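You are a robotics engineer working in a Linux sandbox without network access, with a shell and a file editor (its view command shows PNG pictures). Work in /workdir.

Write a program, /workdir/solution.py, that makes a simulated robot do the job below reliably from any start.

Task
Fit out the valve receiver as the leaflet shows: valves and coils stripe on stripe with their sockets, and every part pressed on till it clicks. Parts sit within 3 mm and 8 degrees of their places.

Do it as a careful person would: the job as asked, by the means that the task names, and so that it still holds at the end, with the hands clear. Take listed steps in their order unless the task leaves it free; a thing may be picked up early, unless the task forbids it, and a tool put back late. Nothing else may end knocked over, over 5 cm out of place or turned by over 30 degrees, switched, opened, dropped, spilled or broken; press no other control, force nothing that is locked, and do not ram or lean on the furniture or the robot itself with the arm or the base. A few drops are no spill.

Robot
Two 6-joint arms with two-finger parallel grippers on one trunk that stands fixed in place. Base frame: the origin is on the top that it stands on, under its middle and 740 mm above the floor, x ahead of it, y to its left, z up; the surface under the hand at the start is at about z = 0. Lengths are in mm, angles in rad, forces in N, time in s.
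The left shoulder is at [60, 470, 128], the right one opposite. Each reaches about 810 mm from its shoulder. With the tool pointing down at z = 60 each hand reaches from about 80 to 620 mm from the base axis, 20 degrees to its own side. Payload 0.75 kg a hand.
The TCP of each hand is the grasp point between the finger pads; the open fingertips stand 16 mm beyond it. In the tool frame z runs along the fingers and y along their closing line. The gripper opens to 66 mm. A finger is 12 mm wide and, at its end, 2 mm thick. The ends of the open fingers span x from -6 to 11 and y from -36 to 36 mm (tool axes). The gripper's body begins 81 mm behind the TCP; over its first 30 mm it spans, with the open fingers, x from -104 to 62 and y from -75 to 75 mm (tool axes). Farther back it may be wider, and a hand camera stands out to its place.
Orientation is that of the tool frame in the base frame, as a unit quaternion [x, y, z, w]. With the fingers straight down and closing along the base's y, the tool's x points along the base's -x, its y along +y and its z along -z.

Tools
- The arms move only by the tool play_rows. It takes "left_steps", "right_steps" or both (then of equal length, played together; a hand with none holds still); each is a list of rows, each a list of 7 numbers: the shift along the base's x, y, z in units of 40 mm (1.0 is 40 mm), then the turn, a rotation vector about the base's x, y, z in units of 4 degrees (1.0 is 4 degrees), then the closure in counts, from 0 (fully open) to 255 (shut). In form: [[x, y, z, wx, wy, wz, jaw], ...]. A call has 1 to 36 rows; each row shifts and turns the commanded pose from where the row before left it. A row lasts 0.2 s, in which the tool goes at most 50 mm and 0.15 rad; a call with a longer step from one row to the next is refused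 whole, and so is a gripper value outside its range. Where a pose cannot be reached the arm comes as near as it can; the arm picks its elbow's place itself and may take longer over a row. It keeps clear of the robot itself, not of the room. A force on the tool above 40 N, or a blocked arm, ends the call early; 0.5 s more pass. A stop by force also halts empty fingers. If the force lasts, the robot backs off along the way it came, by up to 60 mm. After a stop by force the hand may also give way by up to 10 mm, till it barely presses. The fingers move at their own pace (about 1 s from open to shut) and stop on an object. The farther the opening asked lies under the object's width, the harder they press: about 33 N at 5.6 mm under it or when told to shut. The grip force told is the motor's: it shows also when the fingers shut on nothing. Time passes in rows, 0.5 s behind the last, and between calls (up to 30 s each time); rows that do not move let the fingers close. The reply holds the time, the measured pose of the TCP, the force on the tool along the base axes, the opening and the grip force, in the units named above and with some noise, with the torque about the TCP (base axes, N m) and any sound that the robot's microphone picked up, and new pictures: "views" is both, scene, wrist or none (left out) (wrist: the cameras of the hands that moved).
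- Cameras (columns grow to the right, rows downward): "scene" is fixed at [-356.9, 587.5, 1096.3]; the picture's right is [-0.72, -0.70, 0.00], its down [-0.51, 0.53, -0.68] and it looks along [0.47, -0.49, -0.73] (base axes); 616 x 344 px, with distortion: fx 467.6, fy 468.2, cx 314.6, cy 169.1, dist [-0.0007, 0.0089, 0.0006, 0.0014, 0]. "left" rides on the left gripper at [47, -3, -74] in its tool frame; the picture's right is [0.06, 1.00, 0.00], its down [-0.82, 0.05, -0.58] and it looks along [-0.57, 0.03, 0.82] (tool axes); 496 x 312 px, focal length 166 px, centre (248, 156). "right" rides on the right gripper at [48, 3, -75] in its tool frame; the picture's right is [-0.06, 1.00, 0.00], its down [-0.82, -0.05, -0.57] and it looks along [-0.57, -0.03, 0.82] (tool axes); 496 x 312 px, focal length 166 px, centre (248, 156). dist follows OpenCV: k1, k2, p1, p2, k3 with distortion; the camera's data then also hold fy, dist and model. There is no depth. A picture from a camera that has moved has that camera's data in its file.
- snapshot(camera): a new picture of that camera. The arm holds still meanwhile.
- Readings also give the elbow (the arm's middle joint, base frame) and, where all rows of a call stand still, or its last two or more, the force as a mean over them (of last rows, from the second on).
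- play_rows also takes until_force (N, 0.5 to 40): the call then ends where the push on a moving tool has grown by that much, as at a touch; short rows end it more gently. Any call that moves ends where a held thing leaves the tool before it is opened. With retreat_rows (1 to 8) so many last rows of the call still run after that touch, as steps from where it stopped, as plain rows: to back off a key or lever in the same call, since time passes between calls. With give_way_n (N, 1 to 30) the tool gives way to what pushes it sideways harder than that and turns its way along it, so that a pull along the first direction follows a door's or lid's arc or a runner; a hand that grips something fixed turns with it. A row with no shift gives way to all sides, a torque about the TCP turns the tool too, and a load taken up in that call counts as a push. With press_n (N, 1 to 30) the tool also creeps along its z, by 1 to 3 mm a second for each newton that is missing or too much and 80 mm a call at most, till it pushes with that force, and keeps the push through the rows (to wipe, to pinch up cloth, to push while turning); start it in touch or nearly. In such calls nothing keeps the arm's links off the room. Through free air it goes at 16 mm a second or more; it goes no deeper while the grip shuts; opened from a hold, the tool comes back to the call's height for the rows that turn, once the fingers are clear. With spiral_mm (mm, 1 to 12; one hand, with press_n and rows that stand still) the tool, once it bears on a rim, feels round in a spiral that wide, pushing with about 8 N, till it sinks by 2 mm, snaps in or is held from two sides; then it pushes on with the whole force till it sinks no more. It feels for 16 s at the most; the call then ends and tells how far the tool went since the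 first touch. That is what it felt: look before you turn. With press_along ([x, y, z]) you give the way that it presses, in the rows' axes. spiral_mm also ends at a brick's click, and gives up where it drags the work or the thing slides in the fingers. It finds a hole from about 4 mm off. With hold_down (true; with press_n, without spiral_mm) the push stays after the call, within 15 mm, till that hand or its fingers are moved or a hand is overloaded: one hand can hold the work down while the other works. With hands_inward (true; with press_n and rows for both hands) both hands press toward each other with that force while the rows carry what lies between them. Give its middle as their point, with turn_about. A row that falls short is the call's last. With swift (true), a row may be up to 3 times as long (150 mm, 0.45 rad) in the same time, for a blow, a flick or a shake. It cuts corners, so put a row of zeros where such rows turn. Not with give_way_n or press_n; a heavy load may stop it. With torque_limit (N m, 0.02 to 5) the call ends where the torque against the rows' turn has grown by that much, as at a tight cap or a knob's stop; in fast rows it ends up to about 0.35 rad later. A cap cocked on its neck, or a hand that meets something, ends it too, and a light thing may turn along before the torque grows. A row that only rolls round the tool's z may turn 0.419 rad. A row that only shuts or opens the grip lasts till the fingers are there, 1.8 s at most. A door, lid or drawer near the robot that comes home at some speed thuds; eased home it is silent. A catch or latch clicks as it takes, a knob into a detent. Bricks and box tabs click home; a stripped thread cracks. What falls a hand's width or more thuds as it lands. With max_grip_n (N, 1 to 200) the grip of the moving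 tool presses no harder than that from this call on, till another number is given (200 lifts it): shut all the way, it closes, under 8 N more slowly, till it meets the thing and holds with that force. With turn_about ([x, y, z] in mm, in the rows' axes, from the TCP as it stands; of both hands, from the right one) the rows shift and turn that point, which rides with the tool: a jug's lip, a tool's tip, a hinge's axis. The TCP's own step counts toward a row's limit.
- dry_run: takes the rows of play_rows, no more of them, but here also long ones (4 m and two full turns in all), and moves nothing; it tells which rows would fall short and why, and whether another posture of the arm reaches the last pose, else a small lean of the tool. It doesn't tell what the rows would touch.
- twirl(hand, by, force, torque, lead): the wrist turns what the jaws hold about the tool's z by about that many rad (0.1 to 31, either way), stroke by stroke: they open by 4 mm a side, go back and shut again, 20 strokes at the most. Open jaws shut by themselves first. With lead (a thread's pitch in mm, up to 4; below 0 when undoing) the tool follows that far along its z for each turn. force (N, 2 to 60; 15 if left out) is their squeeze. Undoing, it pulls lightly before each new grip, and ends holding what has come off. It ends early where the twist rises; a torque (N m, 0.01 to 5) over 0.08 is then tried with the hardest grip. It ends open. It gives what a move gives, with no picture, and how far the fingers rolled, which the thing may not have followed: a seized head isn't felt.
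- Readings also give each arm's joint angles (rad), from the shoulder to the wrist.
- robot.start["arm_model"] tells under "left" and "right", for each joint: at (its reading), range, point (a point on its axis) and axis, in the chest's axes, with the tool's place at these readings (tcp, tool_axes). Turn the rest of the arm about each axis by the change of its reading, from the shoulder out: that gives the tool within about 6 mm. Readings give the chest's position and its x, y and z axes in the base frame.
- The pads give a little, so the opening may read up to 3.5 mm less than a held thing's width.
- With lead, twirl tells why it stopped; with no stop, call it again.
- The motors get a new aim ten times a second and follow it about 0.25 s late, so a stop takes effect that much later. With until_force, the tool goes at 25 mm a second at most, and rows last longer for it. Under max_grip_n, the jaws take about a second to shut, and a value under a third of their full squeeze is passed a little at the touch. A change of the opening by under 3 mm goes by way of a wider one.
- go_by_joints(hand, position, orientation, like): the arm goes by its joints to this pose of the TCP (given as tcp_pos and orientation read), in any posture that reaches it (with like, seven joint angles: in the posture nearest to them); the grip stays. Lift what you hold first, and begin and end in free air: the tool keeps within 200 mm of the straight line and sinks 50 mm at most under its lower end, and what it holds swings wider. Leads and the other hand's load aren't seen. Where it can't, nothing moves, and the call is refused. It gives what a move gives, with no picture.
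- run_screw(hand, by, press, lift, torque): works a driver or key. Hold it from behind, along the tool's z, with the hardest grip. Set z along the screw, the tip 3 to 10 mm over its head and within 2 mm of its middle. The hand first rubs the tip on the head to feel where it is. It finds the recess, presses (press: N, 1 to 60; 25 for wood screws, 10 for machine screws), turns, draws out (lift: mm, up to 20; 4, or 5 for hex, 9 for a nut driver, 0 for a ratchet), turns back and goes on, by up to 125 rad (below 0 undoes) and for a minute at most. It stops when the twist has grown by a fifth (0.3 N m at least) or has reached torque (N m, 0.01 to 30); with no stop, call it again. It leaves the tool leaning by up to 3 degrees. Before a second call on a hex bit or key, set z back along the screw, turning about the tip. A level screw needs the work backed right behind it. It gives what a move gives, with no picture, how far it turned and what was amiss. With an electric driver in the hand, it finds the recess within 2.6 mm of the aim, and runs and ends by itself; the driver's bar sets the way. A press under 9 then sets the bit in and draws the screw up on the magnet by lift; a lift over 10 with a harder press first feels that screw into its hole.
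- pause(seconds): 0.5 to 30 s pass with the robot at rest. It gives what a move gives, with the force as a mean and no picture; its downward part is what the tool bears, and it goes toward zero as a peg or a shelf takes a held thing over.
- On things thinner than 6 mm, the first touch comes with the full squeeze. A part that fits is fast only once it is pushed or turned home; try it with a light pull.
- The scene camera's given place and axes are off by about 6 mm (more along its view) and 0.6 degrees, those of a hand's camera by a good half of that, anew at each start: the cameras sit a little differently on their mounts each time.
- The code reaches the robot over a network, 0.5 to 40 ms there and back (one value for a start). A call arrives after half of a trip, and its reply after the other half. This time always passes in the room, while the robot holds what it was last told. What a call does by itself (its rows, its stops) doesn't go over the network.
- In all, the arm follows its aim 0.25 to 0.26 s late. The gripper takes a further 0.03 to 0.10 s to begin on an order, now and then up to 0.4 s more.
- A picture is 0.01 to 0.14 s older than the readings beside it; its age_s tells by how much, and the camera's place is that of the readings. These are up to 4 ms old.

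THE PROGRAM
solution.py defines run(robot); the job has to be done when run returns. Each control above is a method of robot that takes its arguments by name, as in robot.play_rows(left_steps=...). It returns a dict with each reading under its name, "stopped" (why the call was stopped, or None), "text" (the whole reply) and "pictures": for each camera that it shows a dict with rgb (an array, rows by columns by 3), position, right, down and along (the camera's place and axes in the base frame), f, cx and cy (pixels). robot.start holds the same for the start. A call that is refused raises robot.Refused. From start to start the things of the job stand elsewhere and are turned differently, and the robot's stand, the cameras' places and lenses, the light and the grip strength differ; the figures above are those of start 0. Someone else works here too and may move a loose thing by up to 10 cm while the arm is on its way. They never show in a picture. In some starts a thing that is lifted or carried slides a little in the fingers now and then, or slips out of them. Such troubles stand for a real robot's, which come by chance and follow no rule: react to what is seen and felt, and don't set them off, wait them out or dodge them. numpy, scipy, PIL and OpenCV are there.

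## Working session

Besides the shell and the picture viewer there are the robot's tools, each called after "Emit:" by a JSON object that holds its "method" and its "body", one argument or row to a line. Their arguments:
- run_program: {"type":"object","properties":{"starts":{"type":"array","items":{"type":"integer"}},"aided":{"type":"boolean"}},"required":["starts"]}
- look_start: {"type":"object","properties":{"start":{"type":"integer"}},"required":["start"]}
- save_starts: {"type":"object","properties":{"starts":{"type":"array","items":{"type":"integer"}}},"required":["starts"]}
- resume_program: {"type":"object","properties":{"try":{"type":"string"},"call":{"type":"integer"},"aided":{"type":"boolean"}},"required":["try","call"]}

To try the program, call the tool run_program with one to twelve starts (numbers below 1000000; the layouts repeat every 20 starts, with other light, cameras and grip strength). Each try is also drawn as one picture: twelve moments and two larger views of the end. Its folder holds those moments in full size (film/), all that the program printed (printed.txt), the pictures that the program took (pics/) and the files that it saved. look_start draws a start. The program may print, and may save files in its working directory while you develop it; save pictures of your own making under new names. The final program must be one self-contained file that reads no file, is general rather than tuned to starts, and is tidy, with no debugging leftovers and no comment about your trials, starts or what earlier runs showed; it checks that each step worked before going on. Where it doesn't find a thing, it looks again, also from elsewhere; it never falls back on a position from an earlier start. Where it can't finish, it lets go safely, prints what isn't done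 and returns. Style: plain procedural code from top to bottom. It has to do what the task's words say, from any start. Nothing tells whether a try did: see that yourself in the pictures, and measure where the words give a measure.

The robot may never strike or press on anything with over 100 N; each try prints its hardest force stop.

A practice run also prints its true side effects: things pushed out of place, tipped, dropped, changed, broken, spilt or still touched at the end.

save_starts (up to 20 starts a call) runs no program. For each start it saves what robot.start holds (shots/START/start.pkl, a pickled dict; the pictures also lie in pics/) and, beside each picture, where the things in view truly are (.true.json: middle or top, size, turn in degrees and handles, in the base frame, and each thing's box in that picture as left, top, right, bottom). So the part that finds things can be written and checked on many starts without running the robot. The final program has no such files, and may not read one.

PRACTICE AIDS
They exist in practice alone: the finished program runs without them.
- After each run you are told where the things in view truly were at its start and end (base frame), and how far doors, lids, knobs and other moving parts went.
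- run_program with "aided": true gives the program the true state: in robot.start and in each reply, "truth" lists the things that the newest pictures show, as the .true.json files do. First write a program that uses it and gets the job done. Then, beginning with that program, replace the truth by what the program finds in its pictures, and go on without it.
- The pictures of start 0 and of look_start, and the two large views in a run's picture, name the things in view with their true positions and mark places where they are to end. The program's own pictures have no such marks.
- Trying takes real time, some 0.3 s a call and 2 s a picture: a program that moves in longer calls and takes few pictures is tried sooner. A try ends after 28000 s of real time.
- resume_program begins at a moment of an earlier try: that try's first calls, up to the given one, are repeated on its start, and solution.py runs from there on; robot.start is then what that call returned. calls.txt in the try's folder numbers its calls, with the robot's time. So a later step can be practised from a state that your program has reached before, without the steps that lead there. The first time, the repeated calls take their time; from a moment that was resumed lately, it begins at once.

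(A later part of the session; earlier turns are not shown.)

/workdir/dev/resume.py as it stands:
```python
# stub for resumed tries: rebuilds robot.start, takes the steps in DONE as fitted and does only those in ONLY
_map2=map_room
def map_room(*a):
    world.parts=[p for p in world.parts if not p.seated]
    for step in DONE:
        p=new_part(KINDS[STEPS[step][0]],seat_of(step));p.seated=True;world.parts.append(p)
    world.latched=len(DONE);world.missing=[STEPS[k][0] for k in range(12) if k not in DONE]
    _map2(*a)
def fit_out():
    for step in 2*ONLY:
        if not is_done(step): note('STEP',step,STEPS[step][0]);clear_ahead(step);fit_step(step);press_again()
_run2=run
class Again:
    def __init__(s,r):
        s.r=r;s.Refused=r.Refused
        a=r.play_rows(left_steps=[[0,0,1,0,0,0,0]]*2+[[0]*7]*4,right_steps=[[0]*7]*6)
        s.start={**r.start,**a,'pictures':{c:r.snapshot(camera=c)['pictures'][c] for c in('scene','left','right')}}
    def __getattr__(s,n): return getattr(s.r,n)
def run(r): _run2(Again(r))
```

View /workdir/runs/045_start820/film.png

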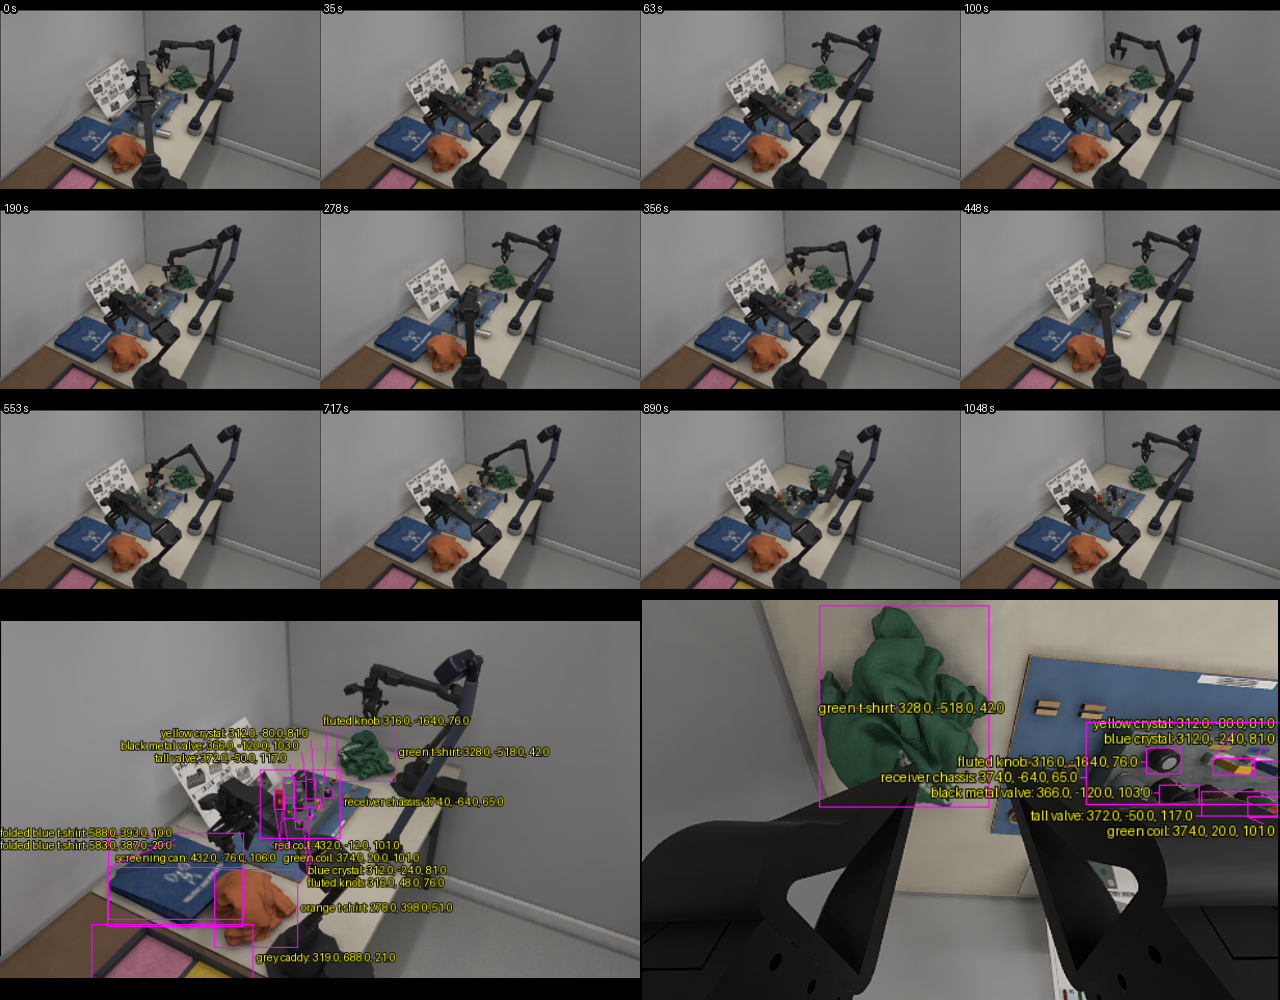

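```bash
cd /workdir/dev; cat crops.py; ls ../runs/045_start820 ../runs/045_start820/film | head -40; ls ../runs/045_start820/pics | tail -8; head -5 ../runs/045_start820/calls.txt; grep -c . ../runs/045_start820/calls.txt
```

```text
# crops.py RUN x y z [maxdist] [a b]: crops of a non-debug run's pictures round a point
import sys,glob,json,cv2,numpy as np
run=glob.glob(f'/workdir/runs/{sys.argv[1]}*')[0];p=np.array(list(map(float,sys.argv[2:5])));far=float(sys.argv[5]) if len(sys.argv)>5 else 260
a,b=(int(sys.argv[6]),int(sys.argv[7])) if len(sys.argv)>7 else (0,9999)
out=[]
for f in sorted(glob.glob(run+'/pics/*.json'),key=lambda f:int(f.split('/')[-1].split('_')[0])):
    n=int(f.split('/')[-1].split('_')[0])
    if 'scene' in f or not a<=n<=b: continue
    c=json.load(open(f));d=p-c['position'];z=d@c['along']
    if z<20 or np.linalg.norm(d)>far: continue
    u,v=d@c['right']/z*166+248,d@c['down']/z*166+156
    if not(20<u<476 and 20<v<250): continue
    h=int(np.clip(166*55/z,30,90));im=cv2.getRectSubPix(cv2.imread(f[:-5]+'.png'),(2*h,2*h),(u,v));im=cv2.resize(im,(150,150),interpolation=cv2.INTER_CUBIC)
    cv2.putText(im,f'{n}{f.split("_")[-1][0]} {np.linalg.norm(d):.0f}',(2,12),0,.42,(0,255,255),1);out.append(im)
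print(len(out));out=out[::len(out)//60+1]
out+=[0*out[0]]*(-len(out)%10)
cv2.imwrite('/workdir/v/a.png',np.vstack([np.hstack(out[i:i+10]) for i in range(0,len(out),10)]))
../runs/045_start820:
calls.txt
film
film.png
pics
printed.txt
solution.py

../runs/045_start820/film:
00_0s.png
01_35s.png
02_63s.png
03_100s.png
04_190s.png
05_278s.png
06_356s.png
07_448s.png
08_553s.png
09_717s.png
10_890s.png
11_1048s.png
575_left.json
575_left.png
583_left.json
583_left.png
585_left.json
585_left.png
602_left.json
602_left.png
1 4.1 s play_rows
2 10.8 s play_rows
3 10.9 s snapshot
4 17.6 s play_rows
5 17.6 s snapshot
558
```

```bash
cd /workdir/dev; python3 crops.py 045_start820 432 52 95 230 | head -3
```

```text
26
```

View /workdir/v/a.png

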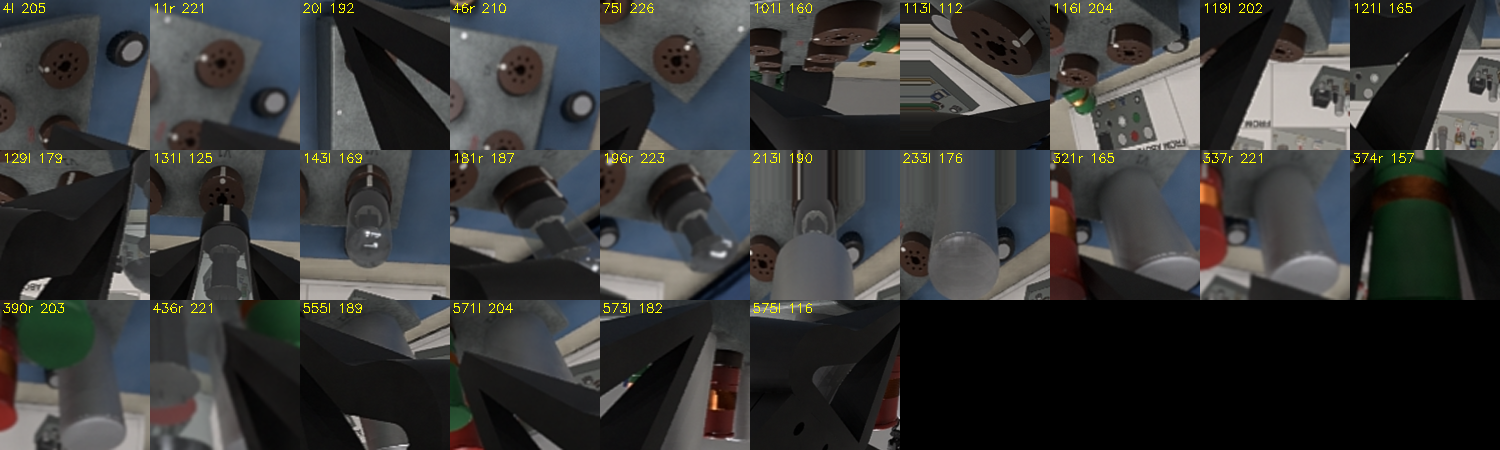

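Emit:
{"method": "run_program", "body": {
  "starts": [822,823,824,825,826,827,828,829,830,831,832,833]
}}

```text
start 822: the program ran to its end; ended at 1335 s after 678 calls; force stops 0; side effects: none; picture: runs/046_start822/film.png
truly, at the start (base frame, mm): small valve middle [305.0, 188.0, 24.0], turned 70.0 degrees; small valve middle [227.0, 119.0, 24.0], turned 104.0 degrees; tall valve middle [512.0, -55.0, 30.0], turned 97.0 degrees; black metal valve middle [176.0, -136.0, 42.0], turned -115.0 degrees; red coil middle [236.0, -180.0, 24.0], turned -88.0 degrees; green coil middle [419.0, -403.0, 16.0], turned 15.0 degrees; blue crystal middle [247.0, -80.0, 14.0], turned -47.0 degrees; yellow crystal middle [535.0, -301.0, 20.0], turned 95.0 degrees; screening can middle [472.0, 191.0, 56.0], turned -90.0 degrees; fluted knob middle [230.0, 54.0, 20.0], turned 0.0 degrees; screening can middle [406.0, 127.0, 56.0], turned 66.0 degrees; fluted knob middle [197.0, 221.0, 15.0], turned 13.0 degrees; receiver chassis middle [374.0, -64.0, 65.0], turned -90.0 degrees; blue work board middle [374.0, -64.0, 13.0], turned -90.0 degrees; orange t-shirt middle [278.0, 398.0, 51.0], its own corners (two of the hem, then the upper outer ends) [[279.0, 484.0, 1.0], [250.0, 446.0, 2.0], [187.0, 320.0, 1.0], [208.0, 464.0, 1.0]], the middle of its top edge [241.0, 344.0, 77.0], 11% lying open; receiver leaflet middle [656.0, -56.0, 133.0], turned -89.0 degrees
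truly, at the end (base frame, mm): tall valve middle [372.0, -50.0, 117.0], turned -90.0 degrees; black metal valve middle [366.0, -120.0, 103.0], turned -90.0 degrees; red coil middle [432.0, -12.0, 101.0], turned -90.0 degrees; green coil middle [374.0, 20.0, 101.0], turned -88.0 degrees; blue crystal middle [312.0, -24.0, 81.0], turned 90.0 degrees; yellow crystal middle [312.0, -80.0, 81.0], turned 91.0 degrees; screening can middle [432.0, 52.0, 106.0], turned -69.0 degrees; fluted knob middle [316.0, 48.0, 76.0], turned 15.0 degrees; screening can middle [432.0, -76.0, 106.0], turned 127.0 degrees; fluted knob middle [316.0, -164.0, 76.0], turned 176.0 degrees; orange t-shirt middle [278.0, 398.0, 51.0], its own corners (two of the hem, then the upper outer ends) [[279.0, 484.0, 1.0], [250.0, 446.0, 2.0], [187.0, 320.0, 1.0], [208.0, 464.0, 1.0]], the middle of its top edge [241.0, 344.0, 77.0], 11% lying open; green t-shirt middle [332.0, -517.0, 39.0], its own corners (two of the hem, then the upper outer ends) [[292.0, -397.0, 2.0], [195.0, -550.0, 11.0], [266.0, -573.0, 12.0], [342.0, -465.0, 1.0]], the middle of its top edge [277.0, -622.0, 8.0], 13% lying open; folded blue t-shirt middle [583.0, 387.0, 29.0], turned -89.0 degrees; grey caddy middle [319.0, 688.0, 21.0], turned -90.0 degrees; folded blue t-shirt middle [588.0, 393.0, 10.0], turned -91.0 degrees; receiver chassis middle [374.0, -64.0, 65.0], turned -90.0 degrees
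Every part is pressed home.

start 823: the program ran to its end; ended at 1006 s after 557 calls; force stops 0; side effects: none; picture: runs/046_start823/film.png
truly, at the start (base frame, mm): small valve middle [267.0, 129.0, 24.0], turned -82.0 degrees; small valve middle [204.0, -5.0, 21.0], turned 79.0 degrees; tall valve middle [237.0, -411.0, 22.0], turned 115.0 degrees; black metal valve middle [496.0, -404.0, 42.0], turned 119.0 degrees; red coil middle [480.0, -252.0, 52.0], turned 154.0 degrees; green coil middle [327.0, -324.0, 25.0], turned 29.0 degrees; blue crystal middle [192.0, -119.0, 5.0], turned 179.0 degrees; yellow crystal middle [531.0, -252.0, 14.0], turned -140.0 degrees; screening can middle [508.0, 53.0, 56.0], turned 168.0 degrees; fluted knob middle [85.0, 167.0, 11.0], turned 66.0 degrees; screening can middle [515.0, -119.0, 56.0], turned 148.0 degrees; fluted knob middle [553.0, 176.0, 11.0], turned -96.0 degrees; receiver chassis middle [374.0, -64.0, 65.0], turned -90.0 degrees; blue work board middle [374.0, -64.0, 13.0], turned -90.0 degrees; green t-shirt middle [328.0, -518.0, 42.0], its own corners (two of the hem, then the upper outer ends) [[291.0, -397.0, 3.0], [195.0, -551.0, 11.0], [265.0, -576.0, 11.0], [342.0, -465.0, 1.0]], the middle of its top edge [277.0, -623.0, 8.0], 12% lying open; orange t-shirt middle [278.0, 398.0, 51.0], its own corners (two of the hem, then the upper outer ends) [[279.0, 484.0, 1.0], [250.0, 446.0, 2.0], [187.0, 320.0, 1.0], [208.0, 464.0, 1.0]], the middle of its top edge [241.0, 344.0, 77.0], 11% lying open
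truly, at the end (base frame, mm): tall valve middle [371.0, -50.0, 117.0], turned -89.0 degrees; black metal valve middle [365.0, -120.0, 103.0], turned -89.0 degrees; red coil middle [431.0, -12.0, 101.0], turned -89.0 degrees; green coil middle [373.0, 20.0, 101.0], turned -89.0 degrees; blue crystal middle [311.0, -24.0, 81.0], turned 90.0 degrees; yellow crystal middle [311.0, -80.0, 81.0], turned 91.0 degrees; screening can middle [431.0, 52.0, 106.0], turned -133.0 degrees; fluted knob middle [315.0, 48.0, 76.0], turned 96.0 degrees; screening can middle [431.0, -76.0, 106.0], turned 150.0 degrees; fluted knob middle [315.0, -164.0, 76.0], turned -141.0 degrees; orange t-shirt middle [278.0, 398.0, 51.0], its own corners (two of the hem, then the upper outer ends) [[279.0, 484.0, 1.0], [250.0, 446.0, 2.0], [187.0, 320.0, 1.0], [208.0, 464.0, 1.0]], the middle of its top edge [241.0, 344.0, 77.0], 11% lying open; green t-shirt middle [329.0, -518.0, 42.0], its own corners (two of the hem, then the upper outer ends) [[292.0, -397.0, 2.0], [195.0, -551.0, 11.0], [265.0, -576.0, 11.0], [342.0, -465.0, 1.0]], the middle of its top edge [277.0, -623.0, 8.0], 12% lying open; grey caddy middle [319.0, 688.0, 21.0], turned -90.0 degrees; folded blue t-shirt middle [583.0, 387.0, 29.0], turned -89.0 degrees; folded blue t-shirt middle [588.0, 393.0, 10.0], turned -91.0 degrees; receiver chassis middle [373.0, -64.0, 65.0], turned -90.0 degrees
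Every part is pressed home.

start 824: the program ran to its end; ended at 1120 s after 609 calls; force stops 0; side effects: none; picture: runs/046_start824/film.png
truly, at the start (base frame, mm): small valve middle [233.0, 54.0, 24.0], turned 134.0 degrees; small valve middle [211.0, 121.0, 23.0], turned -105.0 degrees; tall valve middle [284.0, -348.0, 30.0], turned -162.0 degrees; black metal valve middle [526.0, -50.0, 24.0], turned -26.0 degrees; red coil middle [512.0, -383.0, 40.0], turned 18.0 degrees; green coil middle [219.0, -268.0, 25.0], turned -58.0 degrees; blue crystal middle [228.0, -20.0, 14.0], turned 99.0 degrees; yellow crystal middle [247.0, -92.0, 14.0], turned 148.0 degrees; screening can middle [496.0, 174.0, 56.0], turned -73.0 degrees; fluted knob middle [160.0, -77.0, 11.0], turned -72.0 degrees; screening can middle [512.0, 45.0, 56.0], turned 179.0 degrees; fluted knob middle [206.0, 207.0, 16.0], turned 144.0 degrees; receiver chassis middle [374.0, -64.0, 65.0], turned -90.0 degrees; blue work board middle [374.0, -64.0, 13.0], turned -90.0 degrees; receiver leaflet middle [668.0, -89.0, 133.0], turned -89.0 degrees; orange t-shirt middle [278.0, 398.0, 51.0], its own corners (two of the hem, then the upper outer ends) [[279.0, 484.0, 1.0], [250.0, 446.0, 2.0], [187.0, 320.0, 1.0], [208.0, 464.0, 1.0]], the middle of its top edge [241.0, 344.0, 77.0], 11% lying open
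truly, at the end (base frame, mm): tall valve middle [372.0, -50.0, 117.0], turned -89.0 degrees; black metal valve middle [366.0, -120.0, 103.0], turned -88.0 degrees; red coil middle [432.0, -12.0, 101.0], turned -90.0 degrees; green coil middle [374.0, 20.0, 101.0], turned -89.0 degrees; blue crystal middle [312.0, -24.0, 81.0], turned 90.0 degrees; yellow crystal middle [312.0, -80.0, 81.0], turned 91.0 degrees; screening can middle [432.0, 52.0, 106.0], turned -68.0 degrees; fluted knob middle [316.0, 48.0, 76.0], turned -56.0 degrees; screening can middle [432.0, -76.0, 106.0], turned -106.0 degrees; fluted knob middle [315.0, -164.0, 76.0], turned -115.0 degrees; orange t-shirt middle [278.0, 398.0, 51.0], its own corners (two of the hem, then the upper outer ends) [[279.0, 484.0, 1.0], [250.0, 446.0, 2.0], [187.0, 320.0, 1.0], [208.0, 464.0, 1.0]], the middle of its top edge [241.0, 344.0, 77.0], 11% lying open; green t-shirt middle [329.0, -518.0, 42.0], its own corners (two of the hem, then the upper outer ends) [[292.0, -397.0, 2.0], [195.0, -551.0, 11.0], [265.0, -576.0, 11.0], [342.0, -465.0, 1.0]], the middle of its top edge [277.0, -623.0, 8.0], 12% lying open; grey caddy middle [319.0, 688.0, 21.0], turned -90.0 degrees; folded blue t-shirt middle [583.0, 387.0, 29.0], turned -89.0 degrees; folded blue t-shirt middle [588.0, 393.0, 10.0], turned -91.0 degrees; receiver chassis middle [374.0, -64.0, 65.0], turned -90.0 degrees
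Every part is pressed home.

start 825: the program ran to its end; ended at 1210 s after 684 calls; force stops 0; side effects: none; picture: runs/046_start825/film.png
truly, at the start (base frame, mm): small valve middle [255.0, 199.0, 24.0], turned -117.0 degrees; small valve middle [517.0, 62.0, 24.0], turned 95.0 degrees; tall valve middle [318.0, -303.0, 29.0], turned -12.0 degrees; black metal valve middle [184.0, -230.0, 42.0], turned 125.0 degrees; red coil middle [197.0, -54.0, 40.0], turned -178.0 degrees; green coil middle [522.0, -207.0, 24.0], turned -116.0 degrees; blue crystal middle [555.0, -398.0, 5.0], turned -9.0 degrees; yellow crystal middle [180.0, -150.0, 5.0], turned -90.0 degrees; screening can middle [434.0, 186.0, 56.0], turned 57.0 degrees; fluted knob middle [359.0, 280.0, 11.0], turned 86.0 degrees; screening can middle [163.0, 176.0, 47.0], turned 143.0 degrees; fluted knob middle [525.0, 171.0, 20.0], turned -112.0 degrees; receiver chassis middle [374.0, -64.0, 65.0], turned -90.0 degrees; blue work board middle [374.0, -64.0, 13.0], turned -90.0 degrees; green t-shirt middle [329.0, -518.0, 42.0], its own corners (two of the hem, then the upper outer ends) [[293.0, -397.0, 2.0], [195.0, -551.0, 11.0], [266.0, -576.0, 11.0], [343.0, -464.0, 1.0]], the middle of its top edge [277.0, -623.0, 8.0], 12% lying open; receiver leaflet middle [659.0, -64.0, 133.0], turned -90.0 degrees
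truly, at the end (base frame, mm): tall valve middle [372.0, -49.0, 117.0], turned -88.0 degrees; black metal valve middle [366.0, -119.0, 103.0], turned -91.0 degrees; red coil middle [432.0, -11.0, 101.0], turned -89.0 degrees; green coil middle [374.0, 21.0, 101.0], turned -88.0 degrees; blue crystal middle [312.0, -23.0, 81.0], turned -90.0 degrees; yellow crystal middle [312.0, -79.0, 81.0], turned -90.0 degrees; screening can middle [432.0, 53.0, 106.0], turned 24.0 degrees; fluted knob middle [316.0, -163.0, 76.0], turned -66.0 degrees; screening can middle [432.0, -75.0, 106.0], turned 113.0 degrees; fluted knob middle [316.0, 49.0, 76.0], turned -142.0 degrees; orange t-shirt middle [278.0, 398.0, 51.0], its own corners (two of the hem, then the upper outer ends) [[279.0, 484.0, 1.0], [250.0, 446.0, 2.0], [187.0, 320.0, 1.0], [207.0, 464.0, 1.0]], the middle of its top edge [241.0, 344.0, 77.0], 11% lying open; green t-shirt middle [329.0, -518.0, 42.0], its own corners (two of the hem, then the upper outer ends) [[293.0, -397.0, 2.0], [195.0, -551.0, 11.0], [266.0, -576.0, 11.0], [343.0, -464.0, 1.0]], the middle of its top edge [277.0, -623.0, 8.0], 12% lying open; grey caddy middle [319.0, 688.0, 21.0], turned -90.0 degrees; folded blue t-shirt middle [583.0, 387.0, 29.0], turned -89.0 degrees; folded blue t-shirt middle [588.0, 394.0, 10.0], turned -91.0 degrees; receiver chassis middle [374.0, -63.0, 65.0], turned -90.0 degrees
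Every part is pressed home.

start 826: the program ran to its end; ended at 1294 s after 660 calls; force stops 0; side effects: none; picture: runs/046_start826/film.png
truly, at the start (base frame, mm): small valve middle [207.0, 5.0, 21.0], turned -55.0 degrees; small valve middle [228.0, 154.0, 24.0], turned -92.0 degrees; tall valve middle [174.0, -310.0, 21.0], turned -62.0 degrees; black metal valve middle [477.0, -373.0, 42.0], turned 13.0 degrees; red coil middle [98.0, -216.0, 16.0], turned 171.0 degrees; green coil middle [331.0, -288.0, 25.0], turned -17.0 degrees; blue crystal middle [530.0, -295.0, 14.0], turned -66.0 degrees; yellow crystal middle [154.0, -257.0, 5.0], turned -7.0 degrees; screening can middle [430.0, 190.0, 56.0], turned -108.0 degrees; fluted knob middle [134.0, 153.0, 11.0], turned 137.0 degrees; screening can middle [522.0, 108.0, 56.0], turned -99.0 degrees; fluted knob middle [222.0, -93.0, 20.0], turned 89.0 degrees; receiver chassis middle [374.0, -64.0, 65.0], turned -90.0 degrees; blue work board middle [374.0, -64.0, 13.0], turned -90.0 degrees; green t-shirt middle [328.0, -518.0, 42.0], its own corners (two of the hem, then the upper outer ends) [[292.0, -397.0, 2.0], [195.0, -551.0, 11.0], [265.0, -576.0, 11.0], [342.0, -465.0, 1.0]], the middle of its top edge [277.0, -623.0, 8.0], 12% lying open; receiver leaflet middle [668.0, -77.0, 133.0], turned -90.0 degrees
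truly, at the end (base frame, mm): tall valve middle [372.0, -50.0, 117.0], turned -90.0 degrees; black metal valve middle [366.0, -120.0, 103.0], turned -88.0 degrees; red coil middle [432.0, -12.0, 101.0], turned -89.0 degrees; green coil middle [374.0, 20.0, 101.0], turned -88.0 degrees; blue crystal middle [312.0, -24.0, 81.0], turned 90.0 degrees; yellow crystal middle [312.0, -80.0, 81.0], turned 89.0 degrees; screening can middle [432.0, -76.0, 106.0], turned -156.0 degrees; fluted knob middle [316.0, -164.0, 76.0], turned 64.0 degrees; screening can middle [432.0, 52.0, 106.0], turned -56.0 degrees; fluted knob middle [316.0, 48.0, 76.0], turned 90.0 degrees; orange t-shirt middle [278.0, 398.0, 51.0], its own corners (two of the hem, then the upper outer ends) [[279.0, 484.0, 1.0], [250.0, 446.0, 2.0], [187.0, 320.0, 1.0], [208.0, 464.0, 1.0]], the middle of its top edge [241.0, 344.0, 77.0], 11% lying open; green t-shirt middle [328.0, -518.0, 42.0], its own corners (two of the hem, then the upper outer ends) [[292.0, -397.0, 2.0], [195.0, -551.0, 11.0], [265.0, -576.0, 11.0], [342.0, -465.0, 1.0]], the middle of its top edge [277.0, -623.0, 8.0], 12% lying open; grey caddy middle [319.0, 688.0, 21.0], turned -90.0 degrees; folded blue t-shirt middle [583.0, 387.0, 29.0], turned -89.0 degrees; receiver chassis middle [374.0, -64.0, 65.0], turned -90.0 degrees; folded blue t-shirt middle [588.0, 393.0, 10.0], turned -91.0 degrees
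Every part is pressed home.

start 827: the program ran to its end; ended at 1101 s after 567 calls; force stops 0; side effects: none; picture: runs/046_start827/film.png
truly, at the start (base frame, mm): small valve middle [183.0, -43.0, 41.0], turned -48.0 degrees; small valve middle [222.0, 184.0, 24.0], turned 140.0 degrees; tall valve middle [239.0, -168.0, 30.0], turned 64.0 degrees; black metal valve middle [489.0, -271.0, 25.0], turned -77.0 degrees; red coil middle [524.0, 9.0, 24.0], turned 118.0 degrees; green coil middle [184.0, -272.0, 40.0], turned -45.0 degrees; blue crystal middle [353.0, -397.0, 8.0], turned -3.0 degrees; yellow crystal middle [490.0, -335.0, 14.0], turned 131.0 degrees; screening can middle [497.0, 158.0, 56.0], turned 178.0 degrees; fluted knob middle [171.0, 77.0, 11.0], turned 130.0 degrees; screening can middle [520.0, 74.0, 56.0], turned 120.0 degrees; fluted knob middle [291.0, 175.0, 20.0], turned 26.0 degrees; receiver chassis middle [374.0, -64.0, 65.0], turned -90.0 degrees; blue work board middle [374.0, -64.0, 13.0], turned -90.0 degrees; green t-shirt middle [329.0, -518.0, 42.0], its own corners (two of the hem, then the upper outer ends) [[293.0, -397.0, 2.0], [195.0, -551.0, 11.0], [266.0, -576.0, 11.0], [343.0, -465.0, 1.0]], the middle of its top edge [277.0, -623.0, 8.0], 12% lying open; receiver leaflet middle [659.0, -64.0, 133.0], turned -90.0 degrees
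truly, at the end (base frame, mm): tall valve middle [372.0, -50.0, 117.0], turned -89.0 degrees; black metal valve middle [366.0, -120.0, 103.0], turned -88.0 degrees; red coil middle [432.0, -12.0, 101.0], turned -90.0 degrees; green coil middle [374.0, 20.0, 101.0], turned -89.0 degrees; blue crystal middle [312.0, -24.0, 81.0], turned 93.0 degrees; yellow crystal middle [312.0, -80.0, 81.0], turned 89.0 degrees; screening can middle [432.0, 52.0, 106.0], turned 157.0 degrees; fluted knob middle [316.0, 48.0, 76.0], turned 111.0 degrees; screening can middle [432.0, -76.0, 106.0], turned -175.0 degrees; fluted knob middle [316.0, -164.0, 76.0], turned -17.0 degrees; orange t-shirt middle [278.0, 398.0, 51.0], its own corners (two of the hem, then the upper outer ends) [[279.0, 484.0, 1.0], [250.0, 446.0, 2.0], [187.0, 320.0, 1.0], [207.0, 464.0, 1.0]], the middle of its top edge [241.0, 344.0, 77.0], 11% lying open; green t-shirt middle [329.0, -518.0, 42.0], its own corners (two of the hem, then the upper outer ends) [[293.0, -397.0, 2.0], [195.0, -551.0, 11.0], [266.0, -576.0, 11.0], [343.0, -465.0, 1.0]], the middle of its top edge [277.0, -623.0, 8.0], 12% lying open; grey caddy middle [319.0, 688.0, 21.0], turned -90.0 degrees; folded blue t-shirt middle [582.0, 387.0, 29.0], turned -89.0 degrees; receiver chassis middle [374.0, -64.0, 65.0], turned -90.0 degrees; folded blue t-shirt middle [588.0, 394.0, 10.0], turned -91.0 degrees
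Every part is pressed home.

start 828: the program ran to its end; ended at 1492 s after 758 calls; force stops 0; side effects: none; picture: runs/046_start828/film.png
truly, at the start (base frame, mm): small valve middle [214.0, 49.0, 22.0], turned 92.0 degrees; small valve middle [240.0, -139.0, 24.0], turned -59.0 degrees; tall valve middle [506.0, -148.0, 30.0], turned -87.0 degrees; black metal valve middle [299.0, -316.0, 24.0], turned -178.0 degrees; red coil middle [195.0, -21.0, 40.0], turned 114.0 degrees; green coil middle [418.0, -357.0, 23.0], turned 165.0 degrees; blue crystal middle [535.0, -379.0, 5.0], turned 67.0 degrees; yellow crystal middle [244.0, -314.0, 14.0], turned -55.0 degrees; screening can middle [278.0, 125.0, 56.0], turned -125.0 degrees; fluted knob middle [133.0, 37.0, 11.0], turned -34.0 degrees; screening can middle [472.0, 122.0, 56.0], turned -90.0 degrees; fluted knob middle [205.0, 245.0, 11.0], turned -62.0 degrees; orange t-shirt middle [278.0, 398.0, 51.0], its own corners (two of the hem, then the upper outer ends) [[279.0, 484.0, 1.0], [250.0, 446.0, 2.0], [187.0, 320.0, 1.0], [208.0, 464.0, 1.0]], the middle of its top edge [241.0, 344.0, 77.0], 11% lying open; green t-shirt middle [328.0, -518.0, 42.0], its own corners (two of the hem, then the upper outer ends) [[292.0, -397.0, 2.0], [195.0, -551.0, 11.0], [265.0, -576.0, 11.0], [342.0, -465.0, 1.0]], the middle of its top edge [277.0, -623.0, 8.0], 12% lying open; folded blue t-shirt middle [583.0, 387.0, 29.0], turned -89.0 degrees; folded blue t-shirt middle [588.0, 393.0, 10.0], turned -91.0 degrees
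truly, at the end (base frame, mm): tall valve middle [489.0, -111.0, 29.0], turned -12.0 degrees; black metal valve middle [366.0, -120.0, 103.0], turned -89.0 degrees; red coil middle [432.0, -12.0, 101.0], turned -89.0 degrees; green coil middle [374.0, 20.0, 101.0], turned -88.0 degrees; blue crystal middle [312.0, -24.0, 81.0], turned 91.0 degrees; yellow crystal middle [312.0, -80.0, 81.0], turned 90.0 degrees; screening can middle [432.0, -76.0, 106.0], turned -157.0 degrees; fluted knob middle [316.0, 48.0, 76.0], turned 10.0 degrees; screening can middle [432.0, 52.0, 106.0], turned -69.0 degrees; fluted knob middle [316.0, -164.0, 76.0], turned -172.0 degrees; orange t-shirt middle [278.0, 398.0, 51.0], its own corners (two of the hem, then the upper outer ends) [[279.0, 484.0, 1.0], [250.0, 446.0, 2.0], [187.0, 320.0, 1.0], [208.0, 464.0, 1.0]], the middle of its top edge [241.0, 344.0, 77.0], 11% lying open; green t-shirt middle [328.0, -518.0, 42.0], its own corners (two of the hem, then the upper outer ends) [[292.0, -397.0, 2.0], [195.0, -551.0, 11.0], [265.0, -576.0, 11.0], [342.0, -465.0, 1.0]], the middle of its top edge [277.0, -623.0, 8.0], 12% lying open; folded blue t-shirt middle [583.0, 387.0, 29.0], turned -89.0 degrees; folded blue t-shirt middle [588.0, 393.0, 10.0], turned -91.0 degrees; receiver chassis middle [374.0, -64.0, 65.0], turned -90.0 degrees
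Not fitted: tall valve

start 829: the program ran to its end; ended at 1101 s after 573 calls; force stops 0; side effects: none; picture: runs/046_start829/film.png
truly, at the start (base frame, mm): small valve middle [221.0, 74.0, 24.0], turned 25.0 degrees; small valve middle [523.0, -78.0, 24.0], turned 40.0 degrees; tall valve middle [500.0, -347.0, 30.0], turned -119.0 degrees; black metal valve middle [187.0, -257.0, 42.0], turned -52.0 degrees; red coil middle [308.0, -331.0, 25.0], turned -174.0 degrees; green coil middle [402.0, -262.0, 25.0], turned -27.0 degrees; blue crystal middle [203.0, 30.0, 10.0], turned -14.0 degrees; yellow crystal middle [174.0, -93.0, 5.0], turned -22.0 degrees; screening can middle [612.0, 182.0, 47.0], turned 8.0 degrees; fluted knob middle [110.0, 133.0, 11.0], turned 99.0 degrees; screening can middle [508.0, 7.0, 56.0], turned -62.0 degrees; fluted knob middle [247.0, -37.0, 20.0], turned -14.0 degrees; receiver chassis middle [374.0, -64.0, 65.0], turned -90.0 degrees; blue work board middle [374.0, -64.0, 13.0], turned -90.0 degrees; orange t-shirt middle [278.0, 398.0, 51.0], its own corners (two of the hem, then the upper outer ends) [[279.0, 484.0, 1.0], [250.0, 446.0, 2.0], [187.0, 320.0, 1.0], [207.0, 464.0, 1.0]], the middle of its top edge [241.0, 344.0, 77.0], 11% lying open; green t-shirt middle [329.0, -518.0, 42.0], its own corners (two of the hem, then the upper outer ends) [[293.0, -397.0, 2.0], [195.0, -551.0, 11.0], [266.0, -576.0, 11.0], [343.0, -464.0, 1.0]], the middle of its top edge [277.0, -623.0, 8.0], 12% lying open
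truly, at the end (base frame, mm): tall valve middle [372.0, -50.0, 117.0], turned -89.0 degrees; black metal valve middle [366.0, -120.0, 103.0], turned -91.0 degrees; red coil middle [432.0, -12.0, 101.0], turned -90.0 degrees; green coil middle [374.0, 20.0, 101.0], turned -89.0 degrees; blue crystal middle [312.0, -24.0, 81.0], turned 95.0 degrees; yellow crystal middle [312.0, -80.0, 81.0], turned 90.0 degrees; screening can middle [432.0, 52.0, 106.0], turned 23.0 degrees; fluted knob middle [316.0, -164.0, 76.0], turned -23.0 degrees; screening can middle [432.0, -76.0, 106.0], turned -93.0 degrees; fluted knob middle [316.0, 48.0, 76.0], turned -59.0 degrees; orange t-shirt middle [278.0, 398.0, 51.0], its own corners (two of the hem, then the upper outer ends) [[279.0, 484.0, 1.0], [250.0, 446.0, 2.0], [187.0, 320.0, 1.0], [207.0, 464.0, 1.0]], the middle of its top edge [241.0, 344.0, 77.0], 11% lying open; green t-shirt middle [329.0, -518.0, 42.0], its own corners (two of the hem, then the upper outer ends) [[293.0, -397.0, 2.0], [195.0, -551.0, 11.0], [266.0, -576.0, 11.0], [343.0, -464.0, 1.0]], the middle of its top edge [277.0, -623.0, 8.0], 12% lying open; folded blue t-shirt middle [582.0, 387.0, 29.0], turned -89.0 degrees; folded blue t-shirt middle [588.0, 394.0, 10.0], turned -91.0 degrees; receiver chassis middle [374.0, -64.0, 65.0], turned -90.0 degrees; blue work board middle [374.0, -64.0, 13.0], turned -90.0 degrees
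Every part is pressed home.

start 830: the program ran to its end; ended at 1217 s after 634 calls; force stops 0; side effects: none; picture: runs/046_start830/film.png
truly, at the start (base frame, mm): small valve middle [501.0, 128.0, 24.0], turned 100.0 degrees; small valve middle [220.0, 201.0, 23.0], turned 66.0 degrees; tall valve middle [485.0, -351.0, 30.0], turned -18.0 degrees; black metal valve middle [544.0, -333.0, 42.0], turned 88.0 degrees; red coil middle [222.0, -13.0, 24.0], turned 82.0 degrees; green coil middle [313.0, -382.0, 16.0], turned -131.0 degrees; blue crystal middle [404.0, -355.0, 14.0], turned 127.0 degrees; yellow crystal middle [231.0, 28.0, 14.0], turned 95.0 degrees; screening can middle [519.0, 3.0, 56.0], turned 155.0 degrees; fluted knob middle [351.0, 252.0, 11.0], turned -159.0 degrees; screening can middle [437.0, 155.0, 56.0], turned -172.0 degrees; fluted knob middle [222.0, -78.0, 20.0], turned -68.0 degrees; receiver chassis middle [374.0, -64.0, 65.0], turned -90.0 degrees; blue work board middle [374.0, -64.0, 13.0], turned -90.0 degrees; receiver leaflet middle [659.0, -64.0, 133.0], turned -90.0 degrees; orange t-shirt middle [278.0, 398.0, 51.0], its own corners (two of the hem, then the upper outer ends) [[279.0, 484.0, 1.0], [250.0, 446.0, 2.0], [187.0, 320.0, 1.0], [208.0, 464.0, 1.0]], the middle of its top edge [241.0, 344.0, 77.0], 11% lying open
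truly, at the end (base frame, mm): tall valve middle [372.0, -50.0, 117.0], turned -90.0 degrees; black metal valve middle [366.0, -120.0, 103.0], turned -90.0 degrees; red coil middle [432.0, -12.0, 101.0], turned -89.0 degrees; green coil middle [374.0, 20.0, 101.0], turned -91.0 degrees; blue crystal middle [312.0, -24.0, 81.0], turned 90.0 degrees; yellow crystal middle [312.0, -80.0, 81.0], turned 90.0 degrees; screening can middle [432.0, -76.0, 106.0], turned 157.0 degrees; fluted knob middle [316.0, -164.0, 76.0], turned 67.0 degrees; screening can middle [432.0, 52.0, 106.0], turned -157.0 degrees; fluted knob middle [316.0, 48.0, 76.0], turned -67.0 degrees; orange t-shirt middle [278.0, 398.0, 51.0], its own corners (two of the hem, then the upper outer ends) [[279.0, 484.0, 1.0], [250.0, 446.0, 2.0], [187.0, 320.0, 1.0], [208.0, 464.0, 1.0]], the middle of its top edge [241.0, 344.0, 77.0], 11% lying open; green t-shirt middle [329.0, -518.0, 42.0], its own corners (two of the hem, then the upper outer ends) [[292.0, -397.0, 2.0], [195.0, -551.0, 11.0], [265.0, -576.0, 11.0], [342.0, -465.0, 1.0]], the middle of its top edge [277.0, -623.0, 8.0], 12% lying open; grey caddy middle [319.0, 688.0, 21.0], turned -90.0 degrees; folded blue t-shirt middle [583.0, 387.0, 29.0], turned -89.0 degrees; folded blue t-shirt middle [588.0, 393.0, 10.0], turned -91.0 degrees; receiver chassis middle [374.0, -64.0, 65.0], turned -90.0 degrees
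Every part is pressed home.

start 831: the program ran to its end; ended at 1108 s after 607 calls; force stops 0; side effects: none; picture: runs/046_start831/film.png
truly, at the start (base frame, mm): small valve middle [223.0, 81.0, 24.0], turned 30.0 degrees; small valve middle [305.0, 214.0, 24.0], turned -53.0 degrees; tall valve middle [216.0, -192.0, 29.0], turned -6.0 degrees; black metal valve middle [550.0, -326.0, 42.0], turned 118.0 degrees; red coil middle [207.0, 8.0, 23.0], turned -54.0 degrees; green coil middle [532.0, -391.0, 40.0], turned 164.0 degrees; blue crystal middle [185.0, -307.0, 5.0], turned -2.0 degrees; yellow crystal middle [188.0, -91.0, 5.0], turned 111.0 degrees; screening can middle [520.0, 14.0, 56.0], turned 127.0 degrees; fluted knob middle [223.0, 197.0, 20.0], turned -171.0 degrees; screening can middle [512.0, 121.0, 56.0], turned -126.0 degrees; fluted knob middle [107.0, 12.0, 11.0], turned -152.0 degrees; receiver chassis middle [374.0, -64.0, 65.0], turned -90.0 degrees; blue work board middle [374.0, -64.0, 13.0], turned -90.0 degrees; green t-shirt middle [328.0, -518.0, 42.0], its own corners (two of the hem, then the upper outer ends) [[292.0, -397.0, 2.0], [195.0, -551.0, 11.0], [265.0, -576.0, 11.0], [342.0, -465.0, 1.0]], the middle of its top edge [277.0, -623.0, 8.0], 12% lying open; receiver leaflet middle [659.0, -64.0, 133.0], turned -90.0 degrees
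truly, at the end (base frame, mm): tall valve middle [372.0, -50.0, 117.0], turned -89.0 degrees; black metal valve middle [366.0, -120.0, 103.0], turned -91.0 degrees; red coil middle [432.0, -12.0, 101.0], turned -90.0 degrees; green coil middle [374.0, 20.0, 101.0], turned -89.0 degrees; blue crystal middle [312.0, -24.0, 81.0], turned 90.0 degrees; yellow crystal middle [312.0, -80.0, 81.0], turned 88.0 degrees; screening can middle [432.0, -76.0, 106.0], turned 159.0 degrees; fluted knob middle [316.0, 48.0, 76.0], turned -156.0 degrees; screening can middle [432.0, 52.0, 106.0], turned -111.0 degrees; fluted knob middle [316.0, -164.0, 76.0], turned 89.0 degrees; orange t-shirt middle [278.0, 398.0, 51.0], its own corners (two of the hem, then the upper outer ends) [[279.0, 484.0, 1.0], [250.0, 446.0, 2.0], [187.0, 320.0, 1.0], [208.0, 464.0, 1.0]], the middle of its top edge [241.0, 344.0, 77.0], 11% lying open; green t-shirt middle [328.0, -518.0, 42.0], its own corners (two of the hem, then the upper outer ends) [[292.0, -397.0, 2.0], [195.0, -551.0, 11.0], [265.0, -576.0, 11.0], [342.0, -465.0, 1.0]], the middle of its top edge [277.0, -623.0, 8.0], 12% lying open; folded blue t-shirt middle [583.0, 387.0, 29.0], turned -89.0 degrees; folded blue t-shirt middle [588.0, 393.0, 10.0], turned -91.0 degrees; receiver chassis middle [374.0, -64.0, 65.0], turned -90.0 degrees
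Every part is pressed home.

start 832: the program ran to its end; ended at 1042 s after 570 calls; force stops 0; side effects: none; picture: runs/046_start832/film.png
truly, at the start (base frame, mm): small valve middle [146.0, 45.0, 15.0], turned -10.0 degrees; small valve middle [549.0, -85.0, 15.0], turned 2.0 degrees; tall valve middle [445.0, -369.0, 22.0], turned 75.0 degrees; black metal valve middle [550.0, -325.0, 42.0], turned 2.0 degrees; red coil middle [245.0, -71.0, 25.0], turned 34.0 degrees; green coil middle [177.0, -59.0, 40.0], turned 121.0 degrees; blue crystal middle [192.0, -304.0, 5.0], turned -10.0 degrees; yellow crystal middle [378.0, -388.0, 5.0], turned -179.0 degrees; screening can middle [557.0, 189.0, 47.0], turned -99.0 degrees; fluted knob middle [241.0, 219.0, 20.0], turned 30.0 degrees; screening can middle [488.0, 152.0, 56.0], turned 35.0 degrees; fluted knob middle [315.0, 122.0, 20.0], turned 150.0 degrees; receiver chassis middle [374.0, -64.0, 65.0], turned -90.0 degrees; blue work board middle [374.0, -64.0, 13.0], turned -90.0 degrees; green t-shirt middle [328.0, -518.0, 42.0], its own corners (two of the hem, then the upper outer ends) [[292.0, -397.0, 2.0], [195.0, -551.0, 11.0], [265.0, -576.0, 11.0], [342.0, -465.0, 1.0]], the middle of its top edge [277.0, -623.0, 8.0], 12% lying open; receiver leaflet middle [659.0, -64.0, 133.0], turned -90.0 degrees
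truly, at the end (base frame, mm): tall valve middle [371.0, -50.0, 117.0], turned -89.0 degrees; black metal valve middle [365.0, -120.0, 103.0], turned -88.0 degrees; red coil middle [431.0, -12.0, 101.0], turned -89.0 degrees; green coil middle [373.0, 20.0, 101.0], turned -91.0 degrees; blue crystal middle [311.0, -24.0, 81.0], turned -89.0 degrees; yellow crystal middle [311.0, -80.0, 81.0], turned -90.0 degrees; screening can middle [431.0, -76.0, 106.0], turned -162.0 degrees; fluted knob middle [315.0, 48.0, 76.0], turned 9.0 degrees; screening can middle [431.0, 52.0, 106.0], turned 21.0 degrees; fluted knob middle [315.0, -164.0, 76.0], turned -121.0 degrees; orange t-shirt middle [278.0, 398.0, 51.0], its own corners (two of the hem, then the upper outer ends) [[279.0, 484.0, 1.0], [250.0, 446.0, 2.0], [187.0, 320.0, 1.0], [208.0, 464.0, 1.0]], the middle of its top edge [241.0, 344.0, 77.0], 11% lying open; green t-shirt middle [329.0, -518.0, 42.0], its own corners (two of the hem, then the upper outer ends) [[292.0, -397.0, 2.0], [195.0, -550.0, 11.0], [265.0, -576.0, 11.0], [342.0, -465.0, 1.0]], the middle of its top edge [277.0, -623.0, 8.0], 12% lying open; grey caddy middle [319.0, 688.0, 21.0], turned -90.0 degrees; folded blue t-shirt middle [583.0, 387.0, 29.0], turned -89.0 degrees; folded blue t-shirt middle [588.0, 393.0, 10.0], turned -91.0 degrees; receiver chassis middle [373.0, -64.0, 65.0], turned -90.0 degrees
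Every part is pressed home.

start 833: the program ran to its end; ended at 1114 s after 607 calls; force stops 0; side effects: none; picture: runs/046_start833/film.png
truly, at the start (base frame, mm): small valve middle [490.0, 112.0, 24.0], turned 180.0 degrees; small valve middle [499.0, -119.0, 24.0], turned 179.0 degrees; tall valve middle [310.0, -340.0, 30.0], turned 68.0 degrees; black metal valve middle [495.0, -384.0, 42.0], turned -139.0 degrees; red coil middle [236.0, -257.0, 27.0], turned -101.0 degrees; green coil middle [504.0, -16.0, 25.0], turned -1.0 degrees; blue crystal middle [264.0, -186.0, 14.0], turned -60.0 degrees; yellow crystal middle [533.0, -247.0, 14.0], turned -22.0 degrees; screening can middle [431.0, 197.0, 56.0], turned 36.0 degrees; fluted knob middle [198.0, 229.0, 11.0], turned 46.0 degrees; screening can middle [295.0, 141.0, 56.0], turned -104.0 degrees; fluted knob middle [151.0, -90.0, 11.0], turned 106.0 degrees; receiver chassis middle [374.0, -64.0, 65.0], turned -90.0 degrees; blue work board middle [374.0, -64.0, 13.0], turned -90.0 degrees; green t-shirt middle [328.0, -518.0, 42.0], its own corners (two of the hem, then the upper outer ends) [[292.0, -397.0, 2.0], [195.0, -551.0, 11.0], [265.0, -576.0, 11.0], [342.0, -465.0, 1.0]], the middle of its top edge [277.0, -623.0, 8.0], 12% lying open; orange t-shirt middle [278.0, 398.0, 51.0], its own corners (two of the hem, then the upper outer ends) [[279.0, 484.0, 1.0], [250.0, 446.0, 2.0], [187.0, 320.0, 1.0], [208.0, 464.0, 1.0]], the middle of its top edge [241.0, 344.0, 77.0], 11% lying open
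truly, at the end (base frame, mm): tall valve middle [372.0, -50.0, 117.0], turned -89.0 degrees; black metal valve middle [366.0, -120.0, 103.0], turned -89.0 degrees; red coil middle [432.0, -12.0, 101.0], turned -89.0 degrees; green coil middle [374.0, 20.0, 101.0], turned -90.0 degrees; blue crystal middle [312.0, -24.0, 81.0], turned 90.0 degrees; yellow crystal middle [312.0, -80.0, 81.0], turned 91.0 degrees; screening can middle [432.0, 52.0, 106.0], turned 54.0 degrees; fluted knob middle [316.0, -164.0, 76.0], turned 16.0 degrees; screening can middle [432.0, -76.0, 106.0], turned -132.0 degrees; fluted knob middle [316.0, 48.0, 76.0], turned 149.0 degrees; orange t-shirt middle [278.0, 398.0, 51.0], its own corners (two of the hem, then the upper outer ends) [[279.0, 484.0, 1.0], [250.0, 446.0, 2.0], [187.0, 320.0, 1.0], [208.0, 464.0, 1.0]], the middle of its top edge [241.0, 344.0, 77.0], 11% lying open; green t-shirt middle [328.0, -518.0, 42.0], its own corners (two of the hem, then the upper outer ends) [[292.0, -397.0, 2.0], [195.0, -551.0, 11.0], [265.0, -576.0, 11.0], [342.0, -465.0, 1.0]], the middle of its top edge [277.0, -623.0, 8.0], 12% lying open; folded blue t-shirt middle [583.0, 387.0, 29.0], turned -89.0 degrees; grey caddy middle [319.0, 688.0, 21.0], turned -90.0 degrees; folded blue t-shirt middle [588.0, 393.0, 10.0], turned -91.0 degrees; receiver chassis middle [374.0, -64.0, 65.0], turned -90.0 degrees
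Every part is pressed home.
```

```bash
cd /workdir/dev; cmp ../solution.py ../bak/solution_045.py && echo same; python3 crops.py 046_start828 500 -135 30 330 | head -3; cat ../runs/046_start828/printed.txt | head; cat res.sh
```

```text
same
83
Not fitted: tall valve
#!/bin/bash
# res.sh "DONE list" "ONLY list" [extra python]
cd /workdir; (cat dev/dbg.py; echo "DONE=$1;ONLY=$2;LIMIT=${4:-260}"; cat dev/resume.py; echo "$3") > /tmp/res.py; python3 dev/build.py /tmp/res.py
```

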